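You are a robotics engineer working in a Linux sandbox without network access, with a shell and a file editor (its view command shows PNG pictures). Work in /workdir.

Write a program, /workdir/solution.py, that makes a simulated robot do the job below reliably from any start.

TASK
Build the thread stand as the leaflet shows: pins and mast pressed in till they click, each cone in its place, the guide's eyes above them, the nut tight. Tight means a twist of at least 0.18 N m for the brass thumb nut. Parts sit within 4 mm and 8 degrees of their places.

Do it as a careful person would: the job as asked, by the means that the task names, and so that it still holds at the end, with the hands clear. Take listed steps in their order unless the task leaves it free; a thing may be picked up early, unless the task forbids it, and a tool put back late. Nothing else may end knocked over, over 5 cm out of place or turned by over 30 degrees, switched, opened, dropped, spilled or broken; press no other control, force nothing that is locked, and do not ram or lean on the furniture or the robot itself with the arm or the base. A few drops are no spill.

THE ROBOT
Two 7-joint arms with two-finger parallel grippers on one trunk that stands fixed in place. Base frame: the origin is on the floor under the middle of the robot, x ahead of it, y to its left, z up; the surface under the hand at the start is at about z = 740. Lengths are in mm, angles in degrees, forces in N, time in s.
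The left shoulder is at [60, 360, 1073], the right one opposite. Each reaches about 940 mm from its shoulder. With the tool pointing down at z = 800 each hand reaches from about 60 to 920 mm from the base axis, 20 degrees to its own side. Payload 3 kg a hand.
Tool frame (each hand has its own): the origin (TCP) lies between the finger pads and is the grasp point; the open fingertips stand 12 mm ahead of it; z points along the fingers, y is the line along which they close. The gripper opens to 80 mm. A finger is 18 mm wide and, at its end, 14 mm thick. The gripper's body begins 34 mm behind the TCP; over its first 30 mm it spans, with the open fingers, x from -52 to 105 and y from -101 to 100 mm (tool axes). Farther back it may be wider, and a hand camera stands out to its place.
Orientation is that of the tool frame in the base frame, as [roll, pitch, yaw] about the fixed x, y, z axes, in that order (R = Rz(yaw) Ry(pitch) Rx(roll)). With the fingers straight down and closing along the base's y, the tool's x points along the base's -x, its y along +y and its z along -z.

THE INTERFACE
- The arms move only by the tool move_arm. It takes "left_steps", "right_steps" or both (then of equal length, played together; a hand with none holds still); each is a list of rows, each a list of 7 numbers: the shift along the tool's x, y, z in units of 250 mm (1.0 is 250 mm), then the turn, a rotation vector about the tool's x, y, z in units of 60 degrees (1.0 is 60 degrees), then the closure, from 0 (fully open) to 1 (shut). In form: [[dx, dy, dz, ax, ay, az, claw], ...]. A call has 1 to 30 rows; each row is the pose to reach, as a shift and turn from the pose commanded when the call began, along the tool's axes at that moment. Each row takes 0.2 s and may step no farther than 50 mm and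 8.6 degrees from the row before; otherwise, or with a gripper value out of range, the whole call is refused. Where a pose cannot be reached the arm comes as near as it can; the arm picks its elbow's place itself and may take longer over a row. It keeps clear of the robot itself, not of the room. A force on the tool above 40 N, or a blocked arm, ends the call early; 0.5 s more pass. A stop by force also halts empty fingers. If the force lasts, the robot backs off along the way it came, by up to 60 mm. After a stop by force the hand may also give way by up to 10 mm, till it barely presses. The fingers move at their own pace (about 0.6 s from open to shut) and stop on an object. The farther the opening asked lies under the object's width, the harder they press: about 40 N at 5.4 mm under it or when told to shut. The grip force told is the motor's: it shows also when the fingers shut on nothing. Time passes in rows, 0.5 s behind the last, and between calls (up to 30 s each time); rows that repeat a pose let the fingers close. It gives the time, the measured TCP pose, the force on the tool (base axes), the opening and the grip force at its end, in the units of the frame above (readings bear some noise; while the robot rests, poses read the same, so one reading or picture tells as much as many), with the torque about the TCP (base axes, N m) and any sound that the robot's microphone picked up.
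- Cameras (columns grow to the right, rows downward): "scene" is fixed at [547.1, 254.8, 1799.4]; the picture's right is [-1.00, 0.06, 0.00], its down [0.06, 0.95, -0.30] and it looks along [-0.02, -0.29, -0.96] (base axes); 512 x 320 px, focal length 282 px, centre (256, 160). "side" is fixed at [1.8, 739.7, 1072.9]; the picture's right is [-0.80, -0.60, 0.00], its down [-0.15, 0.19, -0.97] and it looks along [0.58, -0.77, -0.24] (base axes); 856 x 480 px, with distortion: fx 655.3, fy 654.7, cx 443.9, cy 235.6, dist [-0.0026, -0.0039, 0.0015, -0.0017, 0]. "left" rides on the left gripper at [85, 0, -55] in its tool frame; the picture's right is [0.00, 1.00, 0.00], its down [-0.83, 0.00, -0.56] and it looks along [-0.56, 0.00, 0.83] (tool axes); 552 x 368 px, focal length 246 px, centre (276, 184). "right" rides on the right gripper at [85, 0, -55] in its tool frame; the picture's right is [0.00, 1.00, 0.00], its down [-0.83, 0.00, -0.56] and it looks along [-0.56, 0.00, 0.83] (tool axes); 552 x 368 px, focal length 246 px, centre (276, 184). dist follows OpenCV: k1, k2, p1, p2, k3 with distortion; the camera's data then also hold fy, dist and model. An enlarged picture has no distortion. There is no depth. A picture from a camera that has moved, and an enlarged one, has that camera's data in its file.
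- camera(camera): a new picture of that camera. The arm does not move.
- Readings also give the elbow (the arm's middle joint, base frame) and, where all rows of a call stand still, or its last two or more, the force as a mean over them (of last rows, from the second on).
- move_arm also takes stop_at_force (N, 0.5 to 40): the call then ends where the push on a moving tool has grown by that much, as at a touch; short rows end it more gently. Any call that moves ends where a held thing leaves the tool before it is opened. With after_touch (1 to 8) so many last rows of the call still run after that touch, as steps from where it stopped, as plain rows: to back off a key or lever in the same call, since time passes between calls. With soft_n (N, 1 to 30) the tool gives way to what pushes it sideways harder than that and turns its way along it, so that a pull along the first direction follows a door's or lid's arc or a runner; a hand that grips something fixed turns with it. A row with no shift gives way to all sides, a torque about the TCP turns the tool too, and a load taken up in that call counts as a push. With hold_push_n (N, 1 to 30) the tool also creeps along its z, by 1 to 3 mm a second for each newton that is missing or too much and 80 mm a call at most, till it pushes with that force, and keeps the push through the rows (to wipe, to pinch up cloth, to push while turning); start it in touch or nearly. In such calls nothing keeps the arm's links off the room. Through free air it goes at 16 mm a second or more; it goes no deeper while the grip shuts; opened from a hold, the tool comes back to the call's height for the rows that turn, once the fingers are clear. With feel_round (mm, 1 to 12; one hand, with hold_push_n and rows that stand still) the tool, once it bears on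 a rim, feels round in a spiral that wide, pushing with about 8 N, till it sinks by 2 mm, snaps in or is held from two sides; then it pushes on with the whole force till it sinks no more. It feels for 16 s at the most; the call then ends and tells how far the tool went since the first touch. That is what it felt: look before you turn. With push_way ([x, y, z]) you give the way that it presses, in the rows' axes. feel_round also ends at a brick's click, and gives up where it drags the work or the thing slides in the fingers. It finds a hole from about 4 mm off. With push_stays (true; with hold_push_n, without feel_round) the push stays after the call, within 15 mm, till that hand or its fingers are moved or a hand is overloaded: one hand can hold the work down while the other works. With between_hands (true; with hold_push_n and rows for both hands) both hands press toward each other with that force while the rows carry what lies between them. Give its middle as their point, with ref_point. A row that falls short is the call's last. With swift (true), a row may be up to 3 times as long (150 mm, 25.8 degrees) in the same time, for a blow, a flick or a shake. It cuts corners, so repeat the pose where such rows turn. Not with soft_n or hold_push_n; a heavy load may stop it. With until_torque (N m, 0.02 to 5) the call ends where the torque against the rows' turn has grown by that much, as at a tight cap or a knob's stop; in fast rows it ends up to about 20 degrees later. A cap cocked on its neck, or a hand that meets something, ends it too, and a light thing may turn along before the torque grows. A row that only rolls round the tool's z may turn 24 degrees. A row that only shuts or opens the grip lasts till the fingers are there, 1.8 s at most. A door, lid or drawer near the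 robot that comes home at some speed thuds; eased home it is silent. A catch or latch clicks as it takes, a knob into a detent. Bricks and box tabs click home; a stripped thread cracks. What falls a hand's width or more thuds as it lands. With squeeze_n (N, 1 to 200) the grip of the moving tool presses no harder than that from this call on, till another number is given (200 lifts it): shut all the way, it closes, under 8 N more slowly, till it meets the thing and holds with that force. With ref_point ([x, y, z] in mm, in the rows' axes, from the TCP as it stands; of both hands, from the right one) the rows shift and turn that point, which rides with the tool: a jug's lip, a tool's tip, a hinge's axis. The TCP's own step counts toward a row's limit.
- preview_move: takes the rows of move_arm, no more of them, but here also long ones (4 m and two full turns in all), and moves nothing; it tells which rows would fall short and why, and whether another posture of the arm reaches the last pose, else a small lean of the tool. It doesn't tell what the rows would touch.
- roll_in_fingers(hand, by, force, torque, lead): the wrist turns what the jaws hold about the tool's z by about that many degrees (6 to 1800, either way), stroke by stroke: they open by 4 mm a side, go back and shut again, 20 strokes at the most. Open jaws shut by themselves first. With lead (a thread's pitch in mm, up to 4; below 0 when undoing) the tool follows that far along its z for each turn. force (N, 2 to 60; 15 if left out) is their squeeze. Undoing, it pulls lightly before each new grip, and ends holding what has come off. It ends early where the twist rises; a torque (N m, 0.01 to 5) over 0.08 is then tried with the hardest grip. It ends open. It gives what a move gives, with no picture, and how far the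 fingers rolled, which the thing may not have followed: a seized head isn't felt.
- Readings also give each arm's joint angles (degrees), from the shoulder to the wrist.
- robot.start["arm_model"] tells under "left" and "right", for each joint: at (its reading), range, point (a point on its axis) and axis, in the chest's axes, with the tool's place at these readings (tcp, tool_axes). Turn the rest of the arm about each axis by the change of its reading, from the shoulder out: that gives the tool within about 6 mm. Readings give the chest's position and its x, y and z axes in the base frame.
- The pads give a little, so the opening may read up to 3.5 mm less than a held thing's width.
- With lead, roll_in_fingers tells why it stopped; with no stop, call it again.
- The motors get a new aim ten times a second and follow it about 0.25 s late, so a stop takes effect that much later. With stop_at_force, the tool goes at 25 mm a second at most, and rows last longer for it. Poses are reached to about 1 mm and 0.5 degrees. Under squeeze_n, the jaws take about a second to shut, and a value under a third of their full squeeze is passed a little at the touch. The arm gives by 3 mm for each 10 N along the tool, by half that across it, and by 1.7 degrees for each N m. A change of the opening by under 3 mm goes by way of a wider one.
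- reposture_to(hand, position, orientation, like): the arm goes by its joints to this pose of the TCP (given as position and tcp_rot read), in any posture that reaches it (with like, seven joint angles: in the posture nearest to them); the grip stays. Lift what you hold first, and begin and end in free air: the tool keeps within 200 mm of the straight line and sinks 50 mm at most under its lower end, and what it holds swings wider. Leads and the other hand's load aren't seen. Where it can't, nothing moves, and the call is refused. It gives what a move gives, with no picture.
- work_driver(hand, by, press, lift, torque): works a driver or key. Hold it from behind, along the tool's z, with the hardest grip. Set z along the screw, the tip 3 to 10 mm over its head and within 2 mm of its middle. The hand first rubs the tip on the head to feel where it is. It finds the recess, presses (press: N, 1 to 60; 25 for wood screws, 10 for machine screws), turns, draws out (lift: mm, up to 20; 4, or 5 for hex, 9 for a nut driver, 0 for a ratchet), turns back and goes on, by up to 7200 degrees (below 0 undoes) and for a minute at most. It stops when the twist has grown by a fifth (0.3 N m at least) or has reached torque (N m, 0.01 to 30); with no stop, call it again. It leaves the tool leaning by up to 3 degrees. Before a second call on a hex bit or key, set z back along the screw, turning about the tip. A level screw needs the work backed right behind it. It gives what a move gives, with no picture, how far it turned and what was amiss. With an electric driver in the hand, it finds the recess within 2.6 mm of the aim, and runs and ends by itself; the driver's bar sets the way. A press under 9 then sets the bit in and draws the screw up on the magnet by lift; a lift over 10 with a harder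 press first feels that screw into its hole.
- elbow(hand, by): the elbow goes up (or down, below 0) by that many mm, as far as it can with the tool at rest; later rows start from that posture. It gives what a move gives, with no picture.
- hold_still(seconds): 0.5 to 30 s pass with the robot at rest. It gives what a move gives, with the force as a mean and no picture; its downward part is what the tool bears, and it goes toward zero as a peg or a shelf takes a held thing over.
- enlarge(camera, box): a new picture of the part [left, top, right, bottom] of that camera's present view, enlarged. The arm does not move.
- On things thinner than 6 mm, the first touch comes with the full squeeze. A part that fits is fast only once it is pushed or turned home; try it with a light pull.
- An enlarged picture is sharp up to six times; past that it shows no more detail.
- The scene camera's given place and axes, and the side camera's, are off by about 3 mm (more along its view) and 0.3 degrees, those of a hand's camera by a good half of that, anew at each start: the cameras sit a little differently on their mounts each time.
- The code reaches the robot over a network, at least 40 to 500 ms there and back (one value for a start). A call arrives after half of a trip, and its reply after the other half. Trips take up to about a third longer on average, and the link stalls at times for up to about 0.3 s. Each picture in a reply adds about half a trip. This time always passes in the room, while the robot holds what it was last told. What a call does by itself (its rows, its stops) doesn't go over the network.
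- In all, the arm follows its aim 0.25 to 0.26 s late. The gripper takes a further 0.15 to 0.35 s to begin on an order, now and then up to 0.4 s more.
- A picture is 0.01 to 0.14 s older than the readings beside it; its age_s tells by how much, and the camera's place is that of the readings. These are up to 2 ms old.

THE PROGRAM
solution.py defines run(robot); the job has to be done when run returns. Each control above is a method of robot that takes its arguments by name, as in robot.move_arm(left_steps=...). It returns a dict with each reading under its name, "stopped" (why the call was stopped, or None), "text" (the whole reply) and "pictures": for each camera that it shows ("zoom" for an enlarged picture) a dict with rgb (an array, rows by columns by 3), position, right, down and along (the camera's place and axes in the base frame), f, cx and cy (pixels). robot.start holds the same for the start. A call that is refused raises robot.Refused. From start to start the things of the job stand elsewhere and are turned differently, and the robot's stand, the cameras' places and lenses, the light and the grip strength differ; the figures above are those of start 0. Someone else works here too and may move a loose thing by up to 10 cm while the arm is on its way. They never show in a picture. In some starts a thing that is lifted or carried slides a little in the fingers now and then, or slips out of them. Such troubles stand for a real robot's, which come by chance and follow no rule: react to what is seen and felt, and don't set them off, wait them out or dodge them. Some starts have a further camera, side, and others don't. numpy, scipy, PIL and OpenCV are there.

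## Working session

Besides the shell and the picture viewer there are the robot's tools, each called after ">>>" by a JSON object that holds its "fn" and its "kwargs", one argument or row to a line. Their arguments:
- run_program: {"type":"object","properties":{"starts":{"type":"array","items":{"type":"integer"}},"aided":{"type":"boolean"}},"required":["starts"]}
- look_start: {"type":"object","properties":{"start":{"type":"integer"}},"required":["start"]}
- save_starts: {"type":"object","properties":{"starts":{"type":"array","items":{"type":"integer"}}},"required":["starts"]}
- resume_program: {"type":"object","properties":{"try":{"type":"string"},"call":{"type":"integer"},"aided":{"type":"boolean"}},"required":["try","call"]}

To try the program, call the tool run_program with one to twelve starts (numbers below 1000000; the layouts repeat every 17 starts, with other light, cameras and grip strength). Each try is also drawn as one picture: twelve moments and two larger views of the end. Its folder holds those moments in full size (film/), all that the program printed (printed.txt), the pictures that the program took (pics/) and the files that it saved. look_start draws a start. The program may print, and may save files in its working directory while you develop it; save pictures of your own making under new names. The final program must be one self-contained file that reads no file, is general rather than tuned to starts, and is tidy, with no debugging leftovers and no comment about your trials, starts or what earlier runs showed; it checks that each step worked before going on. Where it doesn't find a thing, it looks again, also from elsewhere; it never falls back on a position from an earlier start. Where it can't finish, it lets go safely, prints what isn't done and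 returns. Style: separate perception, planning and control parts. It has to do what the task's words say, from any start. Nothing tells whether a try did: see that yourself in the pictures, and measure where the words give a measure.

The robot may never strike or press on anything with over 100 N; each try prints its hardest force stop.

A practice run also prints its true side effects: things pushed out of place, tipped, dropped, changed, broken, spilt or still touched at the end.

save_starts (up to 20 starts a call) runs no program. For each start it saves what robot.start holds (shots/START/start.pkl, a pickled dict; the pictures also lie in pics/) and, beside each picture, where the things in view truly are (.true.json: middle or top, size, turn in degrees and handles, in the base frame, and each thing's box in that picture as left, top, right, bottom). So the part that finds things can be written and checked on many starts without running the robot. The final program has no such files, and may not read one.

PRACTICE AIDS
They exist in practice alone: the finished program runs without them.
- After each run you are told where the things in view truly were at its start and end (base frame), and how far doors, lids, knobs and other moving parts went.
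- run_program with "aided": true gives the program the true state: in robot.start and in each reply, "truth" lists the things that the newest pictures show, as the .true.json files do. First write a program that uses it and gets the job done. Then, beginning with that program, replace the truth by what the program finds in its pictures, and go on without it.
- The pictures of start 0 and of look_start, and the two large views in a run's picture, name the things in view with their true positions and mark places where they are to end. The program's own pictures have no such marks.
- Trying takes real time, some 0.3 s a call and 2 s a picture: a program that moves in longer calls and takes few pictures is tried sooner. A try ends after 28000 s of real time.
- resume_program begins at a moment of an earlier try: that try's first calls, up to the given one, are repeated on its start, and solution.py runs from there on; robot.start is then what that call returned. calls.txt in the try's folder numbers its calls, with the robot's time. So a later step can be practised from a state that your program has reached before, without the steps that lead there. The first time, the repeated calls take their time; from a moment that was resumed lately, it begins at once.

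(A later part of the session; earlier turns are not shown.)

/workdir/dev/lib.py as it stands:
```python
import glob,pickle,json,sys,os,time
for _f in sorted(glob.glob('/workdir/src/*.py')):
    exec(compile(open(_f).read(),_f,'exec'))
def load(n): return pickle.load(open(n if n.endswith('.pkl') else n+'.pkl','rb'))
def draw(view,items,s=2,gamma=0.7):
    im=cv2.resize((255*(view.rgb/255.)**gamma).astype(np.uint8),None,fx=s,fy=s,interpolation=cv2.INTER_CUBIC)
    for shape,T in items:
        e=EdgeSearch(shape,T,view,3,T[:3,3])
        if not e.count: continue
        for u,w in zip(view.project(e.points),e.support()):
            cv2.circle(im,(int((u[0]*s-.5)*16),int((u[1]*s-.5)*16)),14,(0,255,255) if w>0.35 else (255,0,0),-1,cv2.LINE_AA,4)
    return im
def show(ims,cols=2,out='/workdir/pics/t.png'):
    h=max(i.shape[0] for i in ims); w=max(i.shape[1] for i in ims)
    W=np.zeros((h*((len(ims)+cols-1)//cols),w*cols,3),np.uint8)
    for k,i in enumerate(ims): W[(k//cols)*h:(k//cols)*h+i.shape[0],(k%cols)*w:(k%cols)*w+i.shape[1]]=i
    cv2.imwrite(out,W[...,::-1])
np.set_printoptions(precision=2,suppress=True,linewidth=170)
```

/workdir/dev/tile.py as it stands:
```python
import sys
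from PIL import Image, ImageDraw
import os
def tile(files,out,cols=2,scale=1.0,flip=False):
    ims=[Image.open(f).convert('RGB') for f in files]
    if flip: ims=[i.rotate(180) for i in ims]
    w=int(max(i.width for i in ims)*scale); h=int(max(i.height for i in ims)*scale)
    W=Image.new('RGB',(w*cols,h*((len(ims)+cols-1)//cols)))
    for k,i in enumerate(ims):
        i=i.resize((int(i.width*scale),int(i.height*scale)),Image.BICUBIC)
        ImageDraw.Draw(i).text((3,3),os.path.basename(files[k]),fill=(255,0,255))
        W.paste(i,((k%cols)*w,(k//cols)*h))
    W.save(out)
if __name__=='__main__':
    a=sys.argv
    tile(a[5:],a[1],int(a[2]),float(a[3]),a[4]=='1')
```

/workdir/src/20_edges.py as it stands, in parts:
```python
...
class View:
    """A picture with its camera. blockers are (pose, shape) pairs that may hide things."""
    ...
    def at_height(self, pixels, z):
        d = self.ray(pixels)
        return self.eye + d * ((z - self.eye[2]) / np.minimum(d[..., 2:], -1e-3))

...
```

```bash
cd /workdir
python3 dev/tile.py pics/t.png 2 0.9 0 shots/{14,16,7,3}/pics/000_side.png; python3 - <<'E'
exec(open('/workdir/dev/lib.py').read())
print([ (round(load(f'/workdir/shots/{s}/start')['pictures']['left']['f']),round(load(f'/workdir/shots/{s}/start')['pictures']['right']['f']),'dist' in load(f'/workdir/shots/{s}/start')['pictures']['right']) for s in range(17)])
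v=View(load('/workdir/shots/0/start')['pictures']['scene'])
k=2048/1988/2
for n,u in dict(back_right=(238,78),front_right=(578,45),back_left=(190,600),front=(650,600),mat1=(412,170),mat2=(580,161),mat3=(418,521),mat4=(622,506)).items(): print(n,v.at_height(np.array(u)*k,740))
E
```

```text
[(246, 246, False), (246, 246, False), (246, 246, False), (246, 246, False), (246, 246, False), (246, 246, False), (246, 246, False), (246, 246, False), (246, 246, False), (246, 246, False), (246, 246, False), (246, 246, False), (246, 246, False), (246, 246, False), (246, 246, False), (246, 246, False), (246, 246, False)]
back_right [1092.33 -676.1   740.  ]
front_right [ 292.03 -720.04  740.  ]
back_left [1092.67  419.93  740.  ]
front [294.17 470.66 740.  ]
mat1 [ 692.26 -406.62  740.  ]
mat2 [ 321.38 -405.71  740.  ]
mat3 [694.2  316.41 740.  ]
mat4 [322.64 314.39 740.  ]
```

View /workdir/pics/t.png

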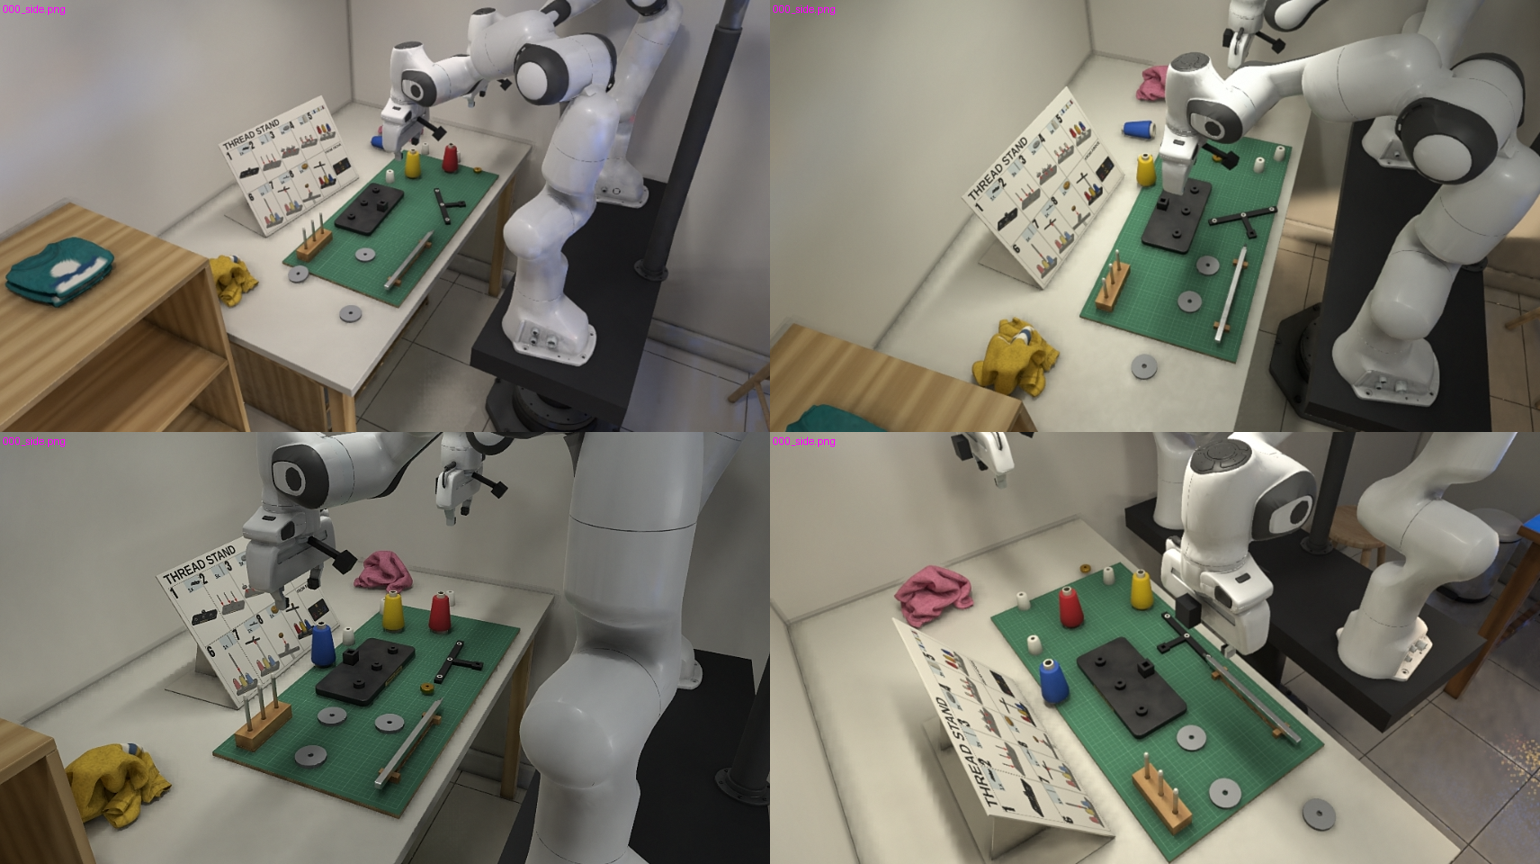

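```bash
cd /workdir && ls -la . src dev runs
```

```text
.:
total 44
drwxr-xr-x  8 agent agent 4096 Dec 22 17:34 .
drwxr-xr-x 22 root  root  4096 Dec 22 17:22 ..
drwxr-xr-x  2 agent agent 4096 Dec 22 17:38 dev
-rw-r--r--  1 agent agent  550 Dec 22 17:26 ov.py
drwxr-xr-x  2 agent agent 4096 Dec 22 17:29 pics
drwxr-xr-x  7 agent agent 4096 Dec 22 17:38 runs
drwxr-xr-x 19 agent agent 4096 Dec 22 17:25 shots
-rw-r--r--  1 agent agent 3525 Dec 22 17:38 solution.py
drwxr-xr-x  2 agent agent 4096 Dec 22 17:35 src
drwxr-xr-x  3 agent agent 4096 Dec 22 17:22 start0

dev:
total 44
drwxr-xr-x 2 agent agent 4096 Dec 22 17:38 .
drwxr-xr-x 8 agent agent 4096 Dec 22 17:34 ..
-rw-r--r-- 1 agent agent 2536 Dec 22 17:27 base0.py
-rw-r--r-- 1 agent agent 2714 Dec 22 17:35 basefit.py
-rw-r--r-- 1 agent agent 2661 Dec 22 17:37 basefit2.py
-rw-r--r-- 1 agent agent  965 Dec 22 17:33 grid.py
-rw-r--r-- 1 agent agent 3103 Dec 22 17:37 gridcal.py
-rw-r--r-- 1 agent agent 1040 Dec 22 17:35 lib.py
-rw-r--r-- 1 agent agent 1830 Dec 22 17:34 meas.py
-rw-r--r-- 1 agent agent 1106 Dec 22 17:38 small.py
-rw-r--r-- 1 agent agent  688 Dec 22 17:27 tile.py

runs:
total 28
drwxr-xr-x 7 agent agent 4096 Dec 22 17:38 .
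drwxr-xr-x 8 agent agent 4096 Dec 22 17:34 ..
drwxr-xr-x 4 agent agent 4096 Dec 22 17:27 002_start3
drwxr-xr-x 4 agent agent 4096 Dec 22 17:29 003_start3
drwxr-xr-x 4 agent agent 4096 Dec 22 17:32 004_start0
drwxr-xr-x 4 agent agent 4096 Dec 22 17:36 005_start3
drwxr-xr-x 4 agent agent 4096 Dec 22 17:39 006_start3

src:
total 28
drwxr-xr-x 2 agent agent 4096 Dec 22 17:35 .
drwxr-xr-x 8 agent agent 4096 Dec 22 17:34 ..
-rw-r--r-- 1 agent agent 6876 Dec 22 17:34 00_geometry.py
-rw-r--r-- 1 agent agent 1202 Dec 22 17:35 10_shape.py
-rw-r--r-- 1 agent agent 7124 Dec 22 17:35 20_edges.py
```

```bash
cd /workdir && cat src/00_geometry.py src/10_shape.py src/20_edges.py
```

```text
"""Builds the thread stand of the leaflet with two arms and their hand cameras.

Parts of the program: geometry and part models, perception, planning, control, the job.
Lengths are in mm, angles in degrees, forces in N. A pose is a 4 x 4 matrix.
"""
import itertools
from dataclasses import dataclass, field

import cv2
import numpy as np
from scipy import ndimage
from scipy.spatial.transform import Rotation

# ======================================================================================
# Geometry
# ======================================================================================

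X, Y, Z = np.eye(3)


def unit(v):
    v = np.asarray(v, float)
    return v / np.maximum(np.linalg.norm(v, axis=-1, keepdims=True), 1e-12)


def norm(v):
    return float(np.linalg.norm(v))


def pose(rotation=None, position=(0, 0, 0)):
    T = np.eye(4)
    if rotation is not None:
        T[:3, :3] = rotation
    T[:3, 3] = position
    return T


def turn(axis, degrees):
    """The pose that turns about an axis through the origin."""
    return pose(cv2.Rodrigues(unit(axis) * np.radians(degrees))[0])


def shift(x=0.0, y=0.0, z=0.0):
    return pose(None, (x, y, z))


def inverse(T):
    return pose(T[:3, :3].T, -T[:3, :3].T @ T[:3, 3])


def apply(T, points):
    return np.asarray(points, float) @ T[:3, :3].T + T[:3, 3]


def turn_vector(R):
    return Rotation.from_matrix(R[:3, :3]).as_rotvec(degrees=True)


def angle_between(a, b):
    return float(np.degrees(np.arccos(np.clip(unit(a) @ unit(b), -1, 1))))


def heading(v):
    return float(np.degrees(np.arctan2(v[1], v[0])))


def wrap(degrees, period=360.0):
    return (degrees + period / 2) % period - period / 2


def nudged(T, step, pivot):
    """T shifted by step[:3] and turned about the pivot by step[3:] (radians)."""
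    R = cv2.Rodrigues(np.asarray(step[3:], float))[0]
    return pose(R @ T[:3, :3], R @ (T[:3, 3] - pivot) + pivot + step[:3])


def swing(a, b):
    """The smallest turn that takes direction a to direction b."""
    axis = np.cross(a, b)
    if norm(axis) < 1e-9:
        axis = np.cross(a, X if abs(a[0]) < 0.9 else Y)
    return turn(axis, angle_between(a, b))


def between(A, B, share):
    """The pose that share of the way from A to B."""
    step = np.radians(turn_vector(A[:3, :3].T @ B[:3, :3])) * share
    return pose(A[:3, :3] @ cv2.Rodrigues(step)[0], A[:3, 3] + share * (B[:3, 3] - A[:3, 3]))


def gap(A, B):
    """Distance and angle between two poses."""
    return norm(A[:3, 3] - B[:3, 3]), norm(turn_vector(A[:3, :3].T @ B[:3, :3]))


def _span(p, d, low, high):
    """The range of t in which p + t d lies between low and high."""
    d = np.where(np.abs(d) < 1e-9, 1e-9, d)
    a, b = (low - p) / d, (high - p) / d
    return np.minimum(a, b), np.maximum(a, b)


class Box:
    def __init__(self, xs, ys, zs):
        self.low, self.high = np.array([xs, ys, zs], float).T

    def distance(self, p):
        d = np.maximum(self.low - p, p - self.high)
        return np.linalg.norm(np.maximum(d, 0), axis=-1) + np.minimum(d.max(-1), 0)

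    def blocks(self, p, d, skin):
        """Whether the lines from p to p + d pass through the box, deeper than skin."""
        a, b = _span(p, d, self.low + skin, self.high - skin)
        return np.maximum(a.max(-1), 0) < np.minimum(b.min(-1), 1)

    def surface(self, step):
        axes = [np.linspace(a, b, int(np.ceil((b - a) / step)) + 1) for a, b in zip(self.low, self.high)]
        p = np.stack(np.meshgrid(*axes), -1).reshape(-1, 3)
        return p[self.distance(p) > -1e-6]


class Frustum:
    """A solid round the z axis (or a parallel to it), of radius r0 at z0 and r1 at z1."""

    def __init__(self, z0, z1, r0, r1=None, centre=(0, 0)):
        self.z0, self.z1, self.r0 = z0, z1, r0
        self.r1 = r0 if r1 is None else r1
        self.slope = (self.r1 - r0) / (z1 - z0)
        self.centre = np.array(centre, float)

    def radius(self, z):
        return self.r0 + self.slope * (np.clip(z, self.z0, self.z1) - self.z0)

    def distance(self, p):
        z = p[..., 2]
        out = np.hypot(p[..., 0] - self.centre[0], p[..., 1] - self.centre[1]) - self.radius(z)
        up = np.maximum(self.z0 - z, z - self.z1)
        return np.hypot(np.maximum(out, 0), np.maximum(up, 0)) + np.minimum(np.maximum(out, up), 0)

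    def blocks(self, p, d, skin):
        t0, t1 = _span(p[..., 2], d[..., 2], self.z0 + skin, self.z1 - skin)
        t0, t1 = np.maximum(t0, 0), np.minimum(t1, 1)
        q, e = p[..., :2] - self.centre, d[..., :2]
        r, dr = self.r0 - skin + self.slope * (p[..., 2] - self.z0), self.slope * d[..., 2]
        a, b, c = (e * e).sum(-1) - dr * dr, (q * e).sum(-1) - r * dr, (q * q).sum(-1) - r * r
        nearest = np.clip(-b / np.where(np.abs(a) < 1e-9, 1e-9, a), t0, np.maximum(t0, t1))
        return (t0 < t1) & (np.min([(a * t + 2 * b) * t + c for t in (t0, t1, nearest)], 0) < 0)

    def surface(self, step):
        levels = [(z, self.radius(z)) for z in np.linspace(self.z0, self.z1, int(np.ceil((self.z1 - self.z0) / step)) + 1)]
        levels += [(z, r) for z, rim in (levels[0], levels[-1]) for r in np.arange(0, rim - step / 2, step)]
        return np.vstack([ring(z, r, self.centre, max(6, int(2 * np.pi * r / step)))[0] for z, r in levels])

    def outline(self, eye, step):
        """Points and directions of the two lines at which the mantle turns away from the eye."""
        e = eye[:2] - self.centre
        reach = (self.r0 + self.slope * (eye[2] - self.z0)) / max(norm(e), 1e-6)
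        if abs(reach) >= 0.995:
            return np.zeros((0, 3)), np.zeros((0, 3))
        lines = []
        for side in (-1, 1):
            a = np.arctan2(e[1], e[0]) + side * np.arccos(reach)
            way = np.array([np.cos(a), np.sin(a)])
            lines.append(segment([*(self.centre + self.r0 * way), self.z0], [*(self.centre + self.r1 * way), self.z1], step))
        return joined(lines)


def ring(z, r, centre=(0, 0), count=36):
    """Points and directions of a level circle."""
    a = (np.arange(count) + 0.5) * 2 * np.pi / count
    c, s = np.cos(a), np.sin(a)
    return np.c_[centre[0] + r * c, centre[1] + r * s, np.full(count, float(z))], np.c_[-s, c, 0 * a]


def segment(a, b, step):
    a, b = np.array(a, float), np.array(b, float)
    count = max(2, int(round(norm(b - a) / step)))
    share = (np.arange(count)[:, None] + 0.5) / count
    return a + share * (b - a), np.tile(unit(b - a), (count, 1))


def rectangle(xs, ys, z, step, corner=0.0):
    """Points and directions of a level rectangle, without its corners."""
    (x0, x1), (y0, y1), c = xs, ys, corner
    return joined([segment((x0 + c, y, z), (x1 - c, y, z), step) for y in ys]
                  + [segment((x, y0 + c, z), (x, y1 - c, z), step) for x in xs])


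def joined(lines):
    return np.vstack([p for p, _ in lines]), np.vstack([t for _, t in lines])

class Shape:
    """A rigid thing: solids for hiding and for clearance, and the edges that pictures show."""

    def __init__(self, solids, lines=(), mantles=(), step=3.0):
        self.solids, self.mantles, self.step = list(solids), list(mantles), step
        self.lines = joined(lines) if len(lines) else (np.zeros((0, 3)), np.zeros((0, 3)))
        self.points = self.surface(7.0)
        self.middle = (self.points.min(0) + self.points.max(0)) / 2
        self.radius = float(np.linalg.norm(self.points - self.middle, axis=1).max())

    def surface(self, step):
        points = np.vstack([s.surface(step) for s in self.solids])
        return points[self.distance(points) > -0.5]

    def distance(self, points):
        return np.min([s.distance(points) for s in self.solids], 0)

    def hides(self, points, eye, skin=0.3):
        return np.any([s.blocks(points, eye - points, skin) for s in self.solids], 0)

    def edges(self, eye):
        """Points and directions of the edges that are seen from the eye."""
        points, ways = joined([self.lines] + [m.outline(eye, self.step) for m in self.mantles])
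        seen = ~self.hides(points, eye)
        return points[seen], ways[seen]


# ======================================================================================
# Perception: pictures, and the fit of a model's edges to them
# ======================================================================================


class View:
    """A picture with its camera. blockers are (pose, shape) pairs that may hide things."""

    def __init__(self, picture, mount_error=np.eye(4), blockers=()):
        axes = np.c_[picture["right"], picture["down"], picture["along"]]
        u, _, v = np.linalg.svd(axes)
        self.told = pose(u @ v, picture["position"])
        self.camera = self.told @ mount_error
        self.f, self.centre = float(picture["f"]), np.array([picture["cx"], picture["cy"]], float)
        self.rgb = np.asarray(picture["rgb"], np.uint8)
        self.blockers = list(blockers)
        self.tone = cv2.GaussianBlur(np.sqrt(self.rgb.astype(np.float32) + 12), (0, 0), 0.7)

    @property
    def eye(self):
        return self.camera[:3, 3]

    def local(self, points):
        return (np.asarray(points, float) - self.eye) @ self.camera[:3, :3]

    def project(self, points):
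        q = self.local(points)
        return self.centre + self.f * q[..., :2] / np.maximum(q[..., 2:], 1e-3)

    def scale(self, point):
        """Pixels per mm at that point."""
        return self.f / max(self.local(point)[2], 1.0)

    def ray(self, pixels):
        q = (np.asarray(pixels, float) - self.centre) / self.f
        return unit(np.concatenate([q, np.ones_like(q[..., :1])], -1) @ self.camera[:3, :3].T)

    def at_height(self, pixels, z):
        d = self.ray(pixels)
        return self.eye + d * ((z - self.eye[2]) / np.minimum(d[..., 2:], -1e-3))

    def shows(self, points, border=2):
        """Whether the points lie in the picture, with no blocker before them."""
        u = self.project(points)
        seen = ((u > border) & (u < np.array(self.rgb.shape[1::-1]) - border)).all(-1)
        for T, shape in self.blockers:
            back = inverse(T)
            seen &= ~shape.hides(apply(back, points), apply(back, self.eye), skin=-0.5)
        return seen


def sample(image, pixels):
    """The image's values at these places; pixel i covers i to i + 1."""
    u = (np.asarray(pixels) - 0.5).astype(np.float32)
    flat = u.reshape(-1, 2)
    count = len(flat)
    flat = np.vstack([flat, np.zeros((-count % 1024, 2), np.float32)]).reshape(-1, 1024, 2)
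    values = cv2.remap(image, flat[..., 0], flat[..., 1], cv2.INTER_LINEAR, borderMode=cv2.BORDER_REPLICATE)
    return values.reshape(-1, *image.shape[2:])[:count].reshape(u.shape[:-1] + image.shape[2:])


class EdgeSearch:
    """The edges that a view shows across the model's edges, up to reach pixels away."""

    def __init__(self, shape, T, view, reach, pivot):
        points, ways = shape.edges(apply(inverse(T), view.eye))
        points, ways = apply(T, points), ways @ T[:3, :3].T
        self.expected = len(points)
        seen = view.shows(points)
        points, ways = points[seen], ways[seen]
        self.points, self.count = points, len(points)
        if not self.count:
            return
        u = view.project(points)
        along = unit(view.project(points + 0.1 * ways) - u)
        across = np.c_[-along[:, 1], along[:, 0]]
        self.offsets = np.arange(-np.ceil(reach) - 2, np.ceil(reach) + 2.1, 1.0)
        line = u[:, None] + self.offsets[:, None] * across[:, None]
        strips = [sample(view.tone, line + s * along[:, None]) for s in (-1.5, 0, 1.5)]
        steep = np.linalg.norm(np.gradient(sum(strips) / 3, axis=1), axis=-1)
        slant = np.linalg.norm(strips[2] - strips[0], axis=-1) / 3
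        left, middle, right = steep[:, :-2], steep[:, 1:-1], steep[:, 2:]
        strength = np.maximum(middle - 1.2 * slant[:, 1:-1] - 0.04, 0) * ((middle > left) & (middle >= right))
        self.strength = strength / (strength + 0.15)
        self.places = self.offsets[1:-1] + np.clip((left - right) / (2 * np.minimum(left - 2 * middle + right, -1e-9)), -0.5, 0.5)
        q = view.local(points)
        inward = -(across * q[:, :2]).sum(1) / q[:, 2]
        g = (np.c_[across, inward] * (view.f / q[:, 2:])) @ view.camera[:3, :3].T
        self.jacobian = np.c_[g, np.cross(points - pivot, g)]

    def pull(self, step, blur):
        """Normal equations that draw the model, moved by step, to the edges near it."""
        miss = self.places - (self.jacobian @ step)[:, None]
        share = self.strength * np.exp(-0.5 * (miss / blur) ** 2)
        share /= share.sum(1, keepdims=True) + 0.15
        weighted = self.jacobian.T / blur ** 2
        return (weighted * share.sum(1)) @ self.jacobian, weighted @ (share * miss).sum(1)

    def support(self, blur=1.2):
        return (self.strength * np.exp(-0.5 * (self.places / blur) ** 2)).max(1)


@dataclass
class Fit:
    T: np.ndarray
    score: float            # share of the model's visible edges that the pictures bear out
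    seen: float             # share of its edges that lie in the pictures, unhidden
    firmness: np.ndarray    # information matrix of a shift and a turn about the shape's middle


def prior(shift_sigma, turn_sigma, axes=np.eye(3)):
    """An information matrix from standard deviations along and about these axes."""
    weights = 1 / np.r_[np.broadcast_to(shift_sigma, 3), np.radians(np.broadcast_to(turn_sigma, 3))] ** 2
    frame = np.kron(np.eye(2), axes[:3, :3])
    return frame @ np.diag(weights) @ frame.T


def difference(T, T0, shape):
    """The step, about the shape's middle, that leads from T0 to T."""
    return np.r_[apply(T, shape.middle) - apply(T0, shape.middle), np.radians(turn_vector(T[:3, :3] @ T0[:3, :3].T))]


def fit_edges(shape, T0, views, reach, belief=None, finest=0.8):
    """The pose near T0 at which the shape's edges lie on those of the views.

    reach is how far off T0 may be; belief is the information matrix that holds it to T0.
    """
    belief = prior(50, 30) if belief is None else belief
    T = T0
    blur = max(reach * max(v.scale(apply(T0, shape.middle)) for v in views) / 2, finest)
    rounds = 0
    firmness = np.zeros((6, 6))
    while rounds < 2:
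        rounds += blur <= finest
        pivot = apply(T, shape.middle)
        searches = [s for s in (EdgeSearch(shape, T, v, 2.5 * blur + 1, pivot) for v in views) if s.count]
        if not searches:
            return Fit(T0, 0.0, 0.0, firmness)
        step, off = np.zeros(6), difference(T, T0, shape)
        for _ in range(5):
            pulls = [s.pull(step, blur) for s in searches]
            firmness = sum(h for h, _ in pulls)
            step = step + np.linalg.solve(firmness + belief, sum(g for _, g in pulls) - belief @ (off + step))
        T = nudged(T, step, pivot)
        blur = max(blur / 1.6, finest)
    return Fit(T, *edge_score(shape, T, views), firmness)


def edge_score(shape, T, views):
    searches = [EdgeSearch(shape, T, v, 3, T[:3, 3]) for v in views]
    count = sum(s.count for s in searches)
    support = sum(s.support().sum() for s in searches if s.count)
    return support / (count + 5), count / max(sum(s.expected for s in searches), 1)
```

```bash
cd /workdir && cat dev/lib.py dev/base0.py dev/gridcal.py dev/basefit2.py; cat ov.py
```

```text
import glob,pickle,json,sys,os,time
for _f in sorted(glob.glob('/workdir/src/*.py')):
    exec(compile(open(_f).read(),_f,'exec'))
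def load(n): return pickle.load(open(n if n.endswith('.pkl') else n+'.pkl','rb'))
def draw(view,items,s=2,gamma=0.7):
    im=cv2.resize((255*(view.rgb/255.)**gamma).astype(np.uint8),None,fx=s,fy=s,interpolation=cv2.INTER_CUBIC)
    for shape,T in items:
        e=EdgeSearch(shape,T,view,3,T[:3,3])
        if not e.count: continue
        for u,w in zip(view.project(e.points),e.support()):
            cv2.circle(im,(int((u[0]*s-.5)*16),int((u[1]*s-.5)*16)),14,(0,255,255) if w>0.35 else (255,0,0),-1,cv2.LINE_AA,4)
    return im
def show(ims,cols=2,out='/workdir/pics/t.png'):
    h=max(i.shape[0] for i in ims); w=max(i.shape[1] for i in ims)
    W=np.zeros((h*((len(ims)+cols-1)//cols),w*cols,3),np.uint8)
    for k,i in enumerate(ims): W[(k//cols)*h:(k//cols)*h+i.shape[0],(k%cols)*w:(k%cols)*w+i.shape[1]]=i
    cv2.imwrite(out,W[...,::-1])
np.set_printoptions(precision=2,suppress=True,linewidth=170)
import numpy as np, cv2, pickle, json
from scipy.spatial.transform import Rotation as Rot
def rpy(r): return Rot.from_euler('xyz', r, degrees=True).as_matrix()
def rz(a): return Rot.from_euler('z', a, degrees=True).as_matrix()
def ry(a): return Rot.from_euler('y', a, degrees=True).as_matrix()
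def rx(a): return Rot.from_euler('x', a, degrees=True).as_matrix()
DOWN=np.array([[-1.,0,0],[0,1,0],[0,0,-1]])
class Arm:
    def __init__(s, robot, name):
        s.robot=robot; s.name=name; s.r=robot.start; s.claw=1-s.r[name+'_opening']/80 if s.r[name+'_finger_force']<1 else 1.0
        s.claw=float(np.clip(s.claw,0,1))
    @property
    def p(s): return np.array(s.r[s.name+'_position'],float)
    @property
    def R(s): return rpy(s.r[s.name+'_tcp_rot'])
    def rows(s, p, R, claw=None, step=40., ang=8., hold=0):
        if claw is None: claw=s.claw
        d=s.R.T@(np.array(p,float)-s.p); w=Rot.from_matrix(s.R.T@R).as_rotvec(degrees=True)
        n=max(1,int(np.ceil(max(np.linalg.norm(d)/step,np.linalg.norm(w)/ang))))
        rows=[list(d*k/n/250)+list(w*k/n/60)+[claw] for k in range(1,n+1)]
        return rows+[rows[-1]]*hold
    def go(s,p,R=None,claw=None,step=40.,ang=8.,hold=0,**kw):
        if R is None: R=s.R
        while True:
            rows=s.rows(p,R,claw,step,ang,hold)
            s.r=s.robot.move_arm(**{s.name+'_steps':[[float(x) for x in r] for r in rows[:30]]},**kw)
            if claw is not None: s.claw=claw
            if len(rows)<=30 or s.r['stopped']: break
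        print(s.name,'go',np.round(p,1),'->',s.p,s.r[s.name+'_tcp_rot'],'F',s.r[s.name+'_force'],'op',s.r[s.name+'_opening'],s.r[s.name+'_finger_force'],'stop',s.r['stopped'],'t',s.r['time'])
        return s.r
def proj(pic,P):
    d=np.asarray(P,float)-pic['position']; z=d@pic['along']
    return np.stack([pic['cx']+pic['f']*(d@pic['right'])/z, pic['cy']+pic['f']*(d@pic['down'])/z],-1)
def save(name,pic):
    cv2.imwrite(name+'.png',pic['rgb'][...,::-1]); pickle.dump(pic,open(name+'.pkl','wb'))
def zoom(robot,cam,pic,P,half):
    u=proj(pic,P); H,W=pic['rgb'].shape[:2]
    h=half*pic['f']/((np.array(P)-pic['position'])@pic['along'])
    box=[max(0,u[0]-h*1.5),max(0,u[1]-h),min(W,u[0]+h*1.5),min(H,u[1]+h)]
    r=robot.enlarge(camera=cam,box=[int(b) for b in box])
    return r['pictures']['zoom']
CAM_T=np.array([85.,0,-55])
CAM_A=np.array([-0.5626,0,0.8267])
def look_pose(P,dist,tilt,yaw=0):
    R=rz(yaw)@DOWN@ry(tilt)
    return np.array(P)-R@CAM_A*dist-R@CAM_T,R
def thing(T,name): return [o for o in T if name in o['name']]
src=open('/workdir/dev/basefit2.py').read()
exec(src[:src.index('for h in pics:\n    for p in pics[h]: print')])
def ridges(v,G,pitch=10.,reach=3.5):
    # G: mat pose
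    corners=apply(inverse(G),v.at_height(np.array([[0,0],[552,0],[0,368],[552,368.]]),G[2,3]))
    lo=np.maximum(corners.min(0)[:2],-400)//pitch; hi=np.minimum(corners.max(0)[:2],400)//pitch
    I,J=[a.ravel() for a in np.meshgrid(np.arange(lo[0],hi[0]+1),np.arange(lo[1],hi[1]+1))]
    P=np.vstack([np.c_[I,J+.5,0*I],np.c_[I+.5,J,0*I]])*pitch; A=np.repeat([X,Y],len(I),0); B=np.repeat([Y,X],len(I),0)
    ok=v.shows(apply(G,P),10); P,A,B=P[ok],A[ok],B[ok]
    s=np.arange(-4.8,4.81,.2)
    pts=P[:,None,None]+s[None,:,None,None]*A[:,None,None]+np.arange(-3,3.1,1)[None,None,:,None]*B[:,None,None]
    val=sample(v.rgb.astype(np.float32),v.project(apply(G,pts)))
    green=((val[...,1]>1.15*val[...,0])&(val[...,1]>35)).all((1,2))
    pr=val.sum(-1).mean(-1); pr/=pr.mean(1,keepdims=True)
    r=-ndimage.gaussian_filter1d(pr,2.5,axis=1,order=2,mode='nearest'); r[:,np.abs(s)>reach]=-1
    k=np.clip(r.argmax(1),1,len(s)-2); i=np.arange(len(k)); a,b,c=r[i,k-1],r[i,k],r[i,k+1]
    off=s[k]+.2*np.clip((a-c)/(2*np.minimum(a-2*b+c,-1e-9)),-.5,.5)
    ok=green&(b>0.002)&(a>-1)&(c>-1)
    return v.project(apply(G,P+off[:,None]*A))[ok],A[ok],(P*A).sum(1)[ok],off[ok]
C={'left':np.r_[-1.8,-.5,-2.5,np.radians([-.06,-.14,0])],'right':np.r_[-1.3,-.8,-2,np.radians([.11,.17,0])]}
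G=shift(570,0,749)
v=View(pics['left'][1],nudged(np.eye(4),C['left'],np.zeros(3)))
for it in range(3):
    u,A,c,off=ridges(v,G,reach=4.7); d=[np.angle(np.exp(2j*np.pi*off[A[:,k]>0]/10).mean())*10/2/np.pi for k in (0,1)]; G=G@shift(*d); print(d,off.std(),len(off))
data=[]
for h in pics:
    for p in pics[h]:
        v=View(p,nudged(np.eye(4),C[h],np.zeros(3))); u,A,c,off=ridges(v,G); data.append((h,v,u,A,c,jac(h,p['joints'],0)[0]))
for mode in ('free','cam','joints','focal'):
    def res(x,split=False):
        Gn=nudged(G,x[:6],G[:3,3]); out=[]
        for i,(h,v,u,A,c,J) in enumerate(data):
            cam=v.told; o=h=='right'
            if mode=='joints':
                for (a,p),dq in zip(J,x[19+7*o:26+7*o]): cam=nudged(cam,np.r_[0,0,0,a*dq/57.3],p)
            v.camera=inverse(Gn)@cam@nudged(np.eye(4),x[6+6*o:12+6*o] if mode!='free' else x[19+6*i:25+6*i],np.zeros(3))
            if mode=='focal': u=v.centre+(u-v.centre)*(1+x[19+3*o]/100)+x[20+3*o:22+3*o]*v.f/246
            out.append((v.at_height(u,0)*A).sum(1)-c*(1+x[18]/100))
        if split: return out
        return np.r_[np.concatenate(out),x[18]*(.1 if mode!='free' else 100),x[19:]*(1 if mode=='joints' else .01),x[:18]*(.01 if mode!='free' else 100)]
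    r=least_squares(res,np.zeros(19+{'free':96,'cam':0,'joints':14,'focal':6}[mode]),loss='soft_l1',f_scale=.1,x_scale='jac',max_nfev=40); x=r.x
    mad=lambda o:1.48*np.median(np.abs(o))
    S6=np.array([1,1,1,57.3,57.3,57.3])
    print(mode,mad(np.concatenate(res(x,True))).round(3),np.array([mad(o) for o in res(x,True)]),'\n ',x[:6]*S6,x[6:12]*S6,x[12:18]*S6,x[18],'\n ',x[19:] if mode!='free' else x[19:].reshape(-1,6)*S6)
src=open('/workdir/dev/basefit.py').read()
exec(src[:src.index('for it in range(5)')])
st=load('shots/0/start')
def jac(h,q,P):
    m=st['arm_model'][h]; T=np.eye(4); cols=[]
    for k in range(7):
        a=T[:3,:3]@np.array(m['axis'][k]); p=apply(T,m['point'][k])+[0,0,1073]
        cols.append((a,p))
        T=T@shift(*m['point'][k])@turn(m['axis'][k],q[k]-m['at'][k])@shift(*(-np.array(m['point'][k])))
    return cols, apply(T,m['tcp'])+[0,0,1073]
for h in pics:
    for p in pics[h]: print(h,p['joints'],jac(h,p['joints'],0)[1]-p['tcp'])
d=np.array([80,-22,27,42,44,16,124.7,62.2,11.5,4.9,12.6,7.5])
mode=sys.argv[1]
poses={}
S=mk(d); data=[]
for h in pics:
    for k,p in enumerate(pics[h]):
        v=View(p); f=fit_edges(S,T,[v],5,prior(5,1)); f=fit_edges(S,f.T,[v],1,prior(5,1))
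        e=EdgeSearch(S,f.T,v,3,f.T[:3,3])
        w=e.strength*np.exp(-.5*(e.places/1.5)**2); kk=w.argmax(1); ok=w.max(1)>.3
        allp=apply(f.T,S.lines[0]); idx=np.array([np.argmin(np.linalg.norm(allp-q,axis=1)) for q in e.points])
        u=v.project(e.points); al=unit(v.project(e.points+.1*(S.lines[1][idx]@f.T[:3,:3].T))-u); n=np.c_[-al[:,1],al[:,0]]
        off=e.places[np.arange(len(kk)),kk]
        data.append((h,v,idx[ok],(u+n*off[:,None])[ok],n[ok],f,jac(h,p['joints'],0)[0]))
        print(h,k,difference(f.T,T,S)*[1,1,1,57.3,57.3,57.3],round(f.score,2),off[ok].std().round(2))
P0=mk(d).lines[0]; dP=np.stack([(mk(d+1e-3*e).lines[0]-P0)/1e-3 for e in np.eye(12)],-1)
for mode in ('free','cam','joints','focal'):
    def res(x,split=False):
        Tn=nudged(T,x[:6],T[:3,3]); P=apply(Tn,P0+dP@x[18:30]); out=[]
        for i,(h,v,idx,tgt,n,f,J) in enumerate(data):
            cam=v.told; o=h=='right'
            if mode=='joints':
                for (a,p),dq in zip(J,x[30+7*o:37+7*o]): cam=nudged(cam,np.r_[0,0,0,a*dq/57.3],p)
            v.camera=cam@nudged(np.eye(4),x[6+6*o:12+6*o] if mode!='free' else x[30+6*i:36+6*i],np.zeros(3))
            u=v.project(P[idx])
            if mode=='focal': u=v.centre+(u-v.centre)*(1+x[30+3*o]/100)+x[31+3*o:33+3*o]*v.f/246
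            out.append(((u-tgt)*n).sum(1))
        if split: return out
        return np.r_[np.concatenate(out),x[18+4]*100,x[18+6]*100,x[18:30]*0.1,x[2]*100,x[3:5]*10000,x[30:]*(2 if mode=='joints' else .01),x[:18]*.01]
    r=least_squares(res,np.zeros(30+{'free':96,'cam':0,'joints':14,'focal':6}[mode]),loss='soft_l1',f_scale=.5,x_scale='jac',max_nfev=30); x=r.x
    print(mode,np.std(np.concatenate(res(x,True))).round(3),np.array([o.std() for o in res(x,True)]),'\n ',d+x[18:30],'\n ',x[:6],x[6:12]*[1,1,1,57,57,57],x[12:18]*[1,1,1,57,57,57],'\n ',x[30:] if mode!='free' else '')
import json,glob,pickle
from PIL import Image
for s in range(17):
    t=json.load(open(f'shots/{s}/pics/000_scene.true.json'))['things']
    st=pickle.load(open(f'shots/{s}/start.pkl','rb'))
    print('---',s,st['left_position'],st['left_tcp_rot'],st['right_position'],st['right_tcp_rot'],st['chest position'],{k:(v['rgb'].shape,v['f'],v['position'].tolist()) for k,v in st['pictures'].items() if k in('scene','side')})
    for o in sorted(t,key=lambda o:o['name']): print('   ',o['name'],o['centre'],o['size'],o['yaw'],o['tilt'],o['foot_top_z'][0])
```

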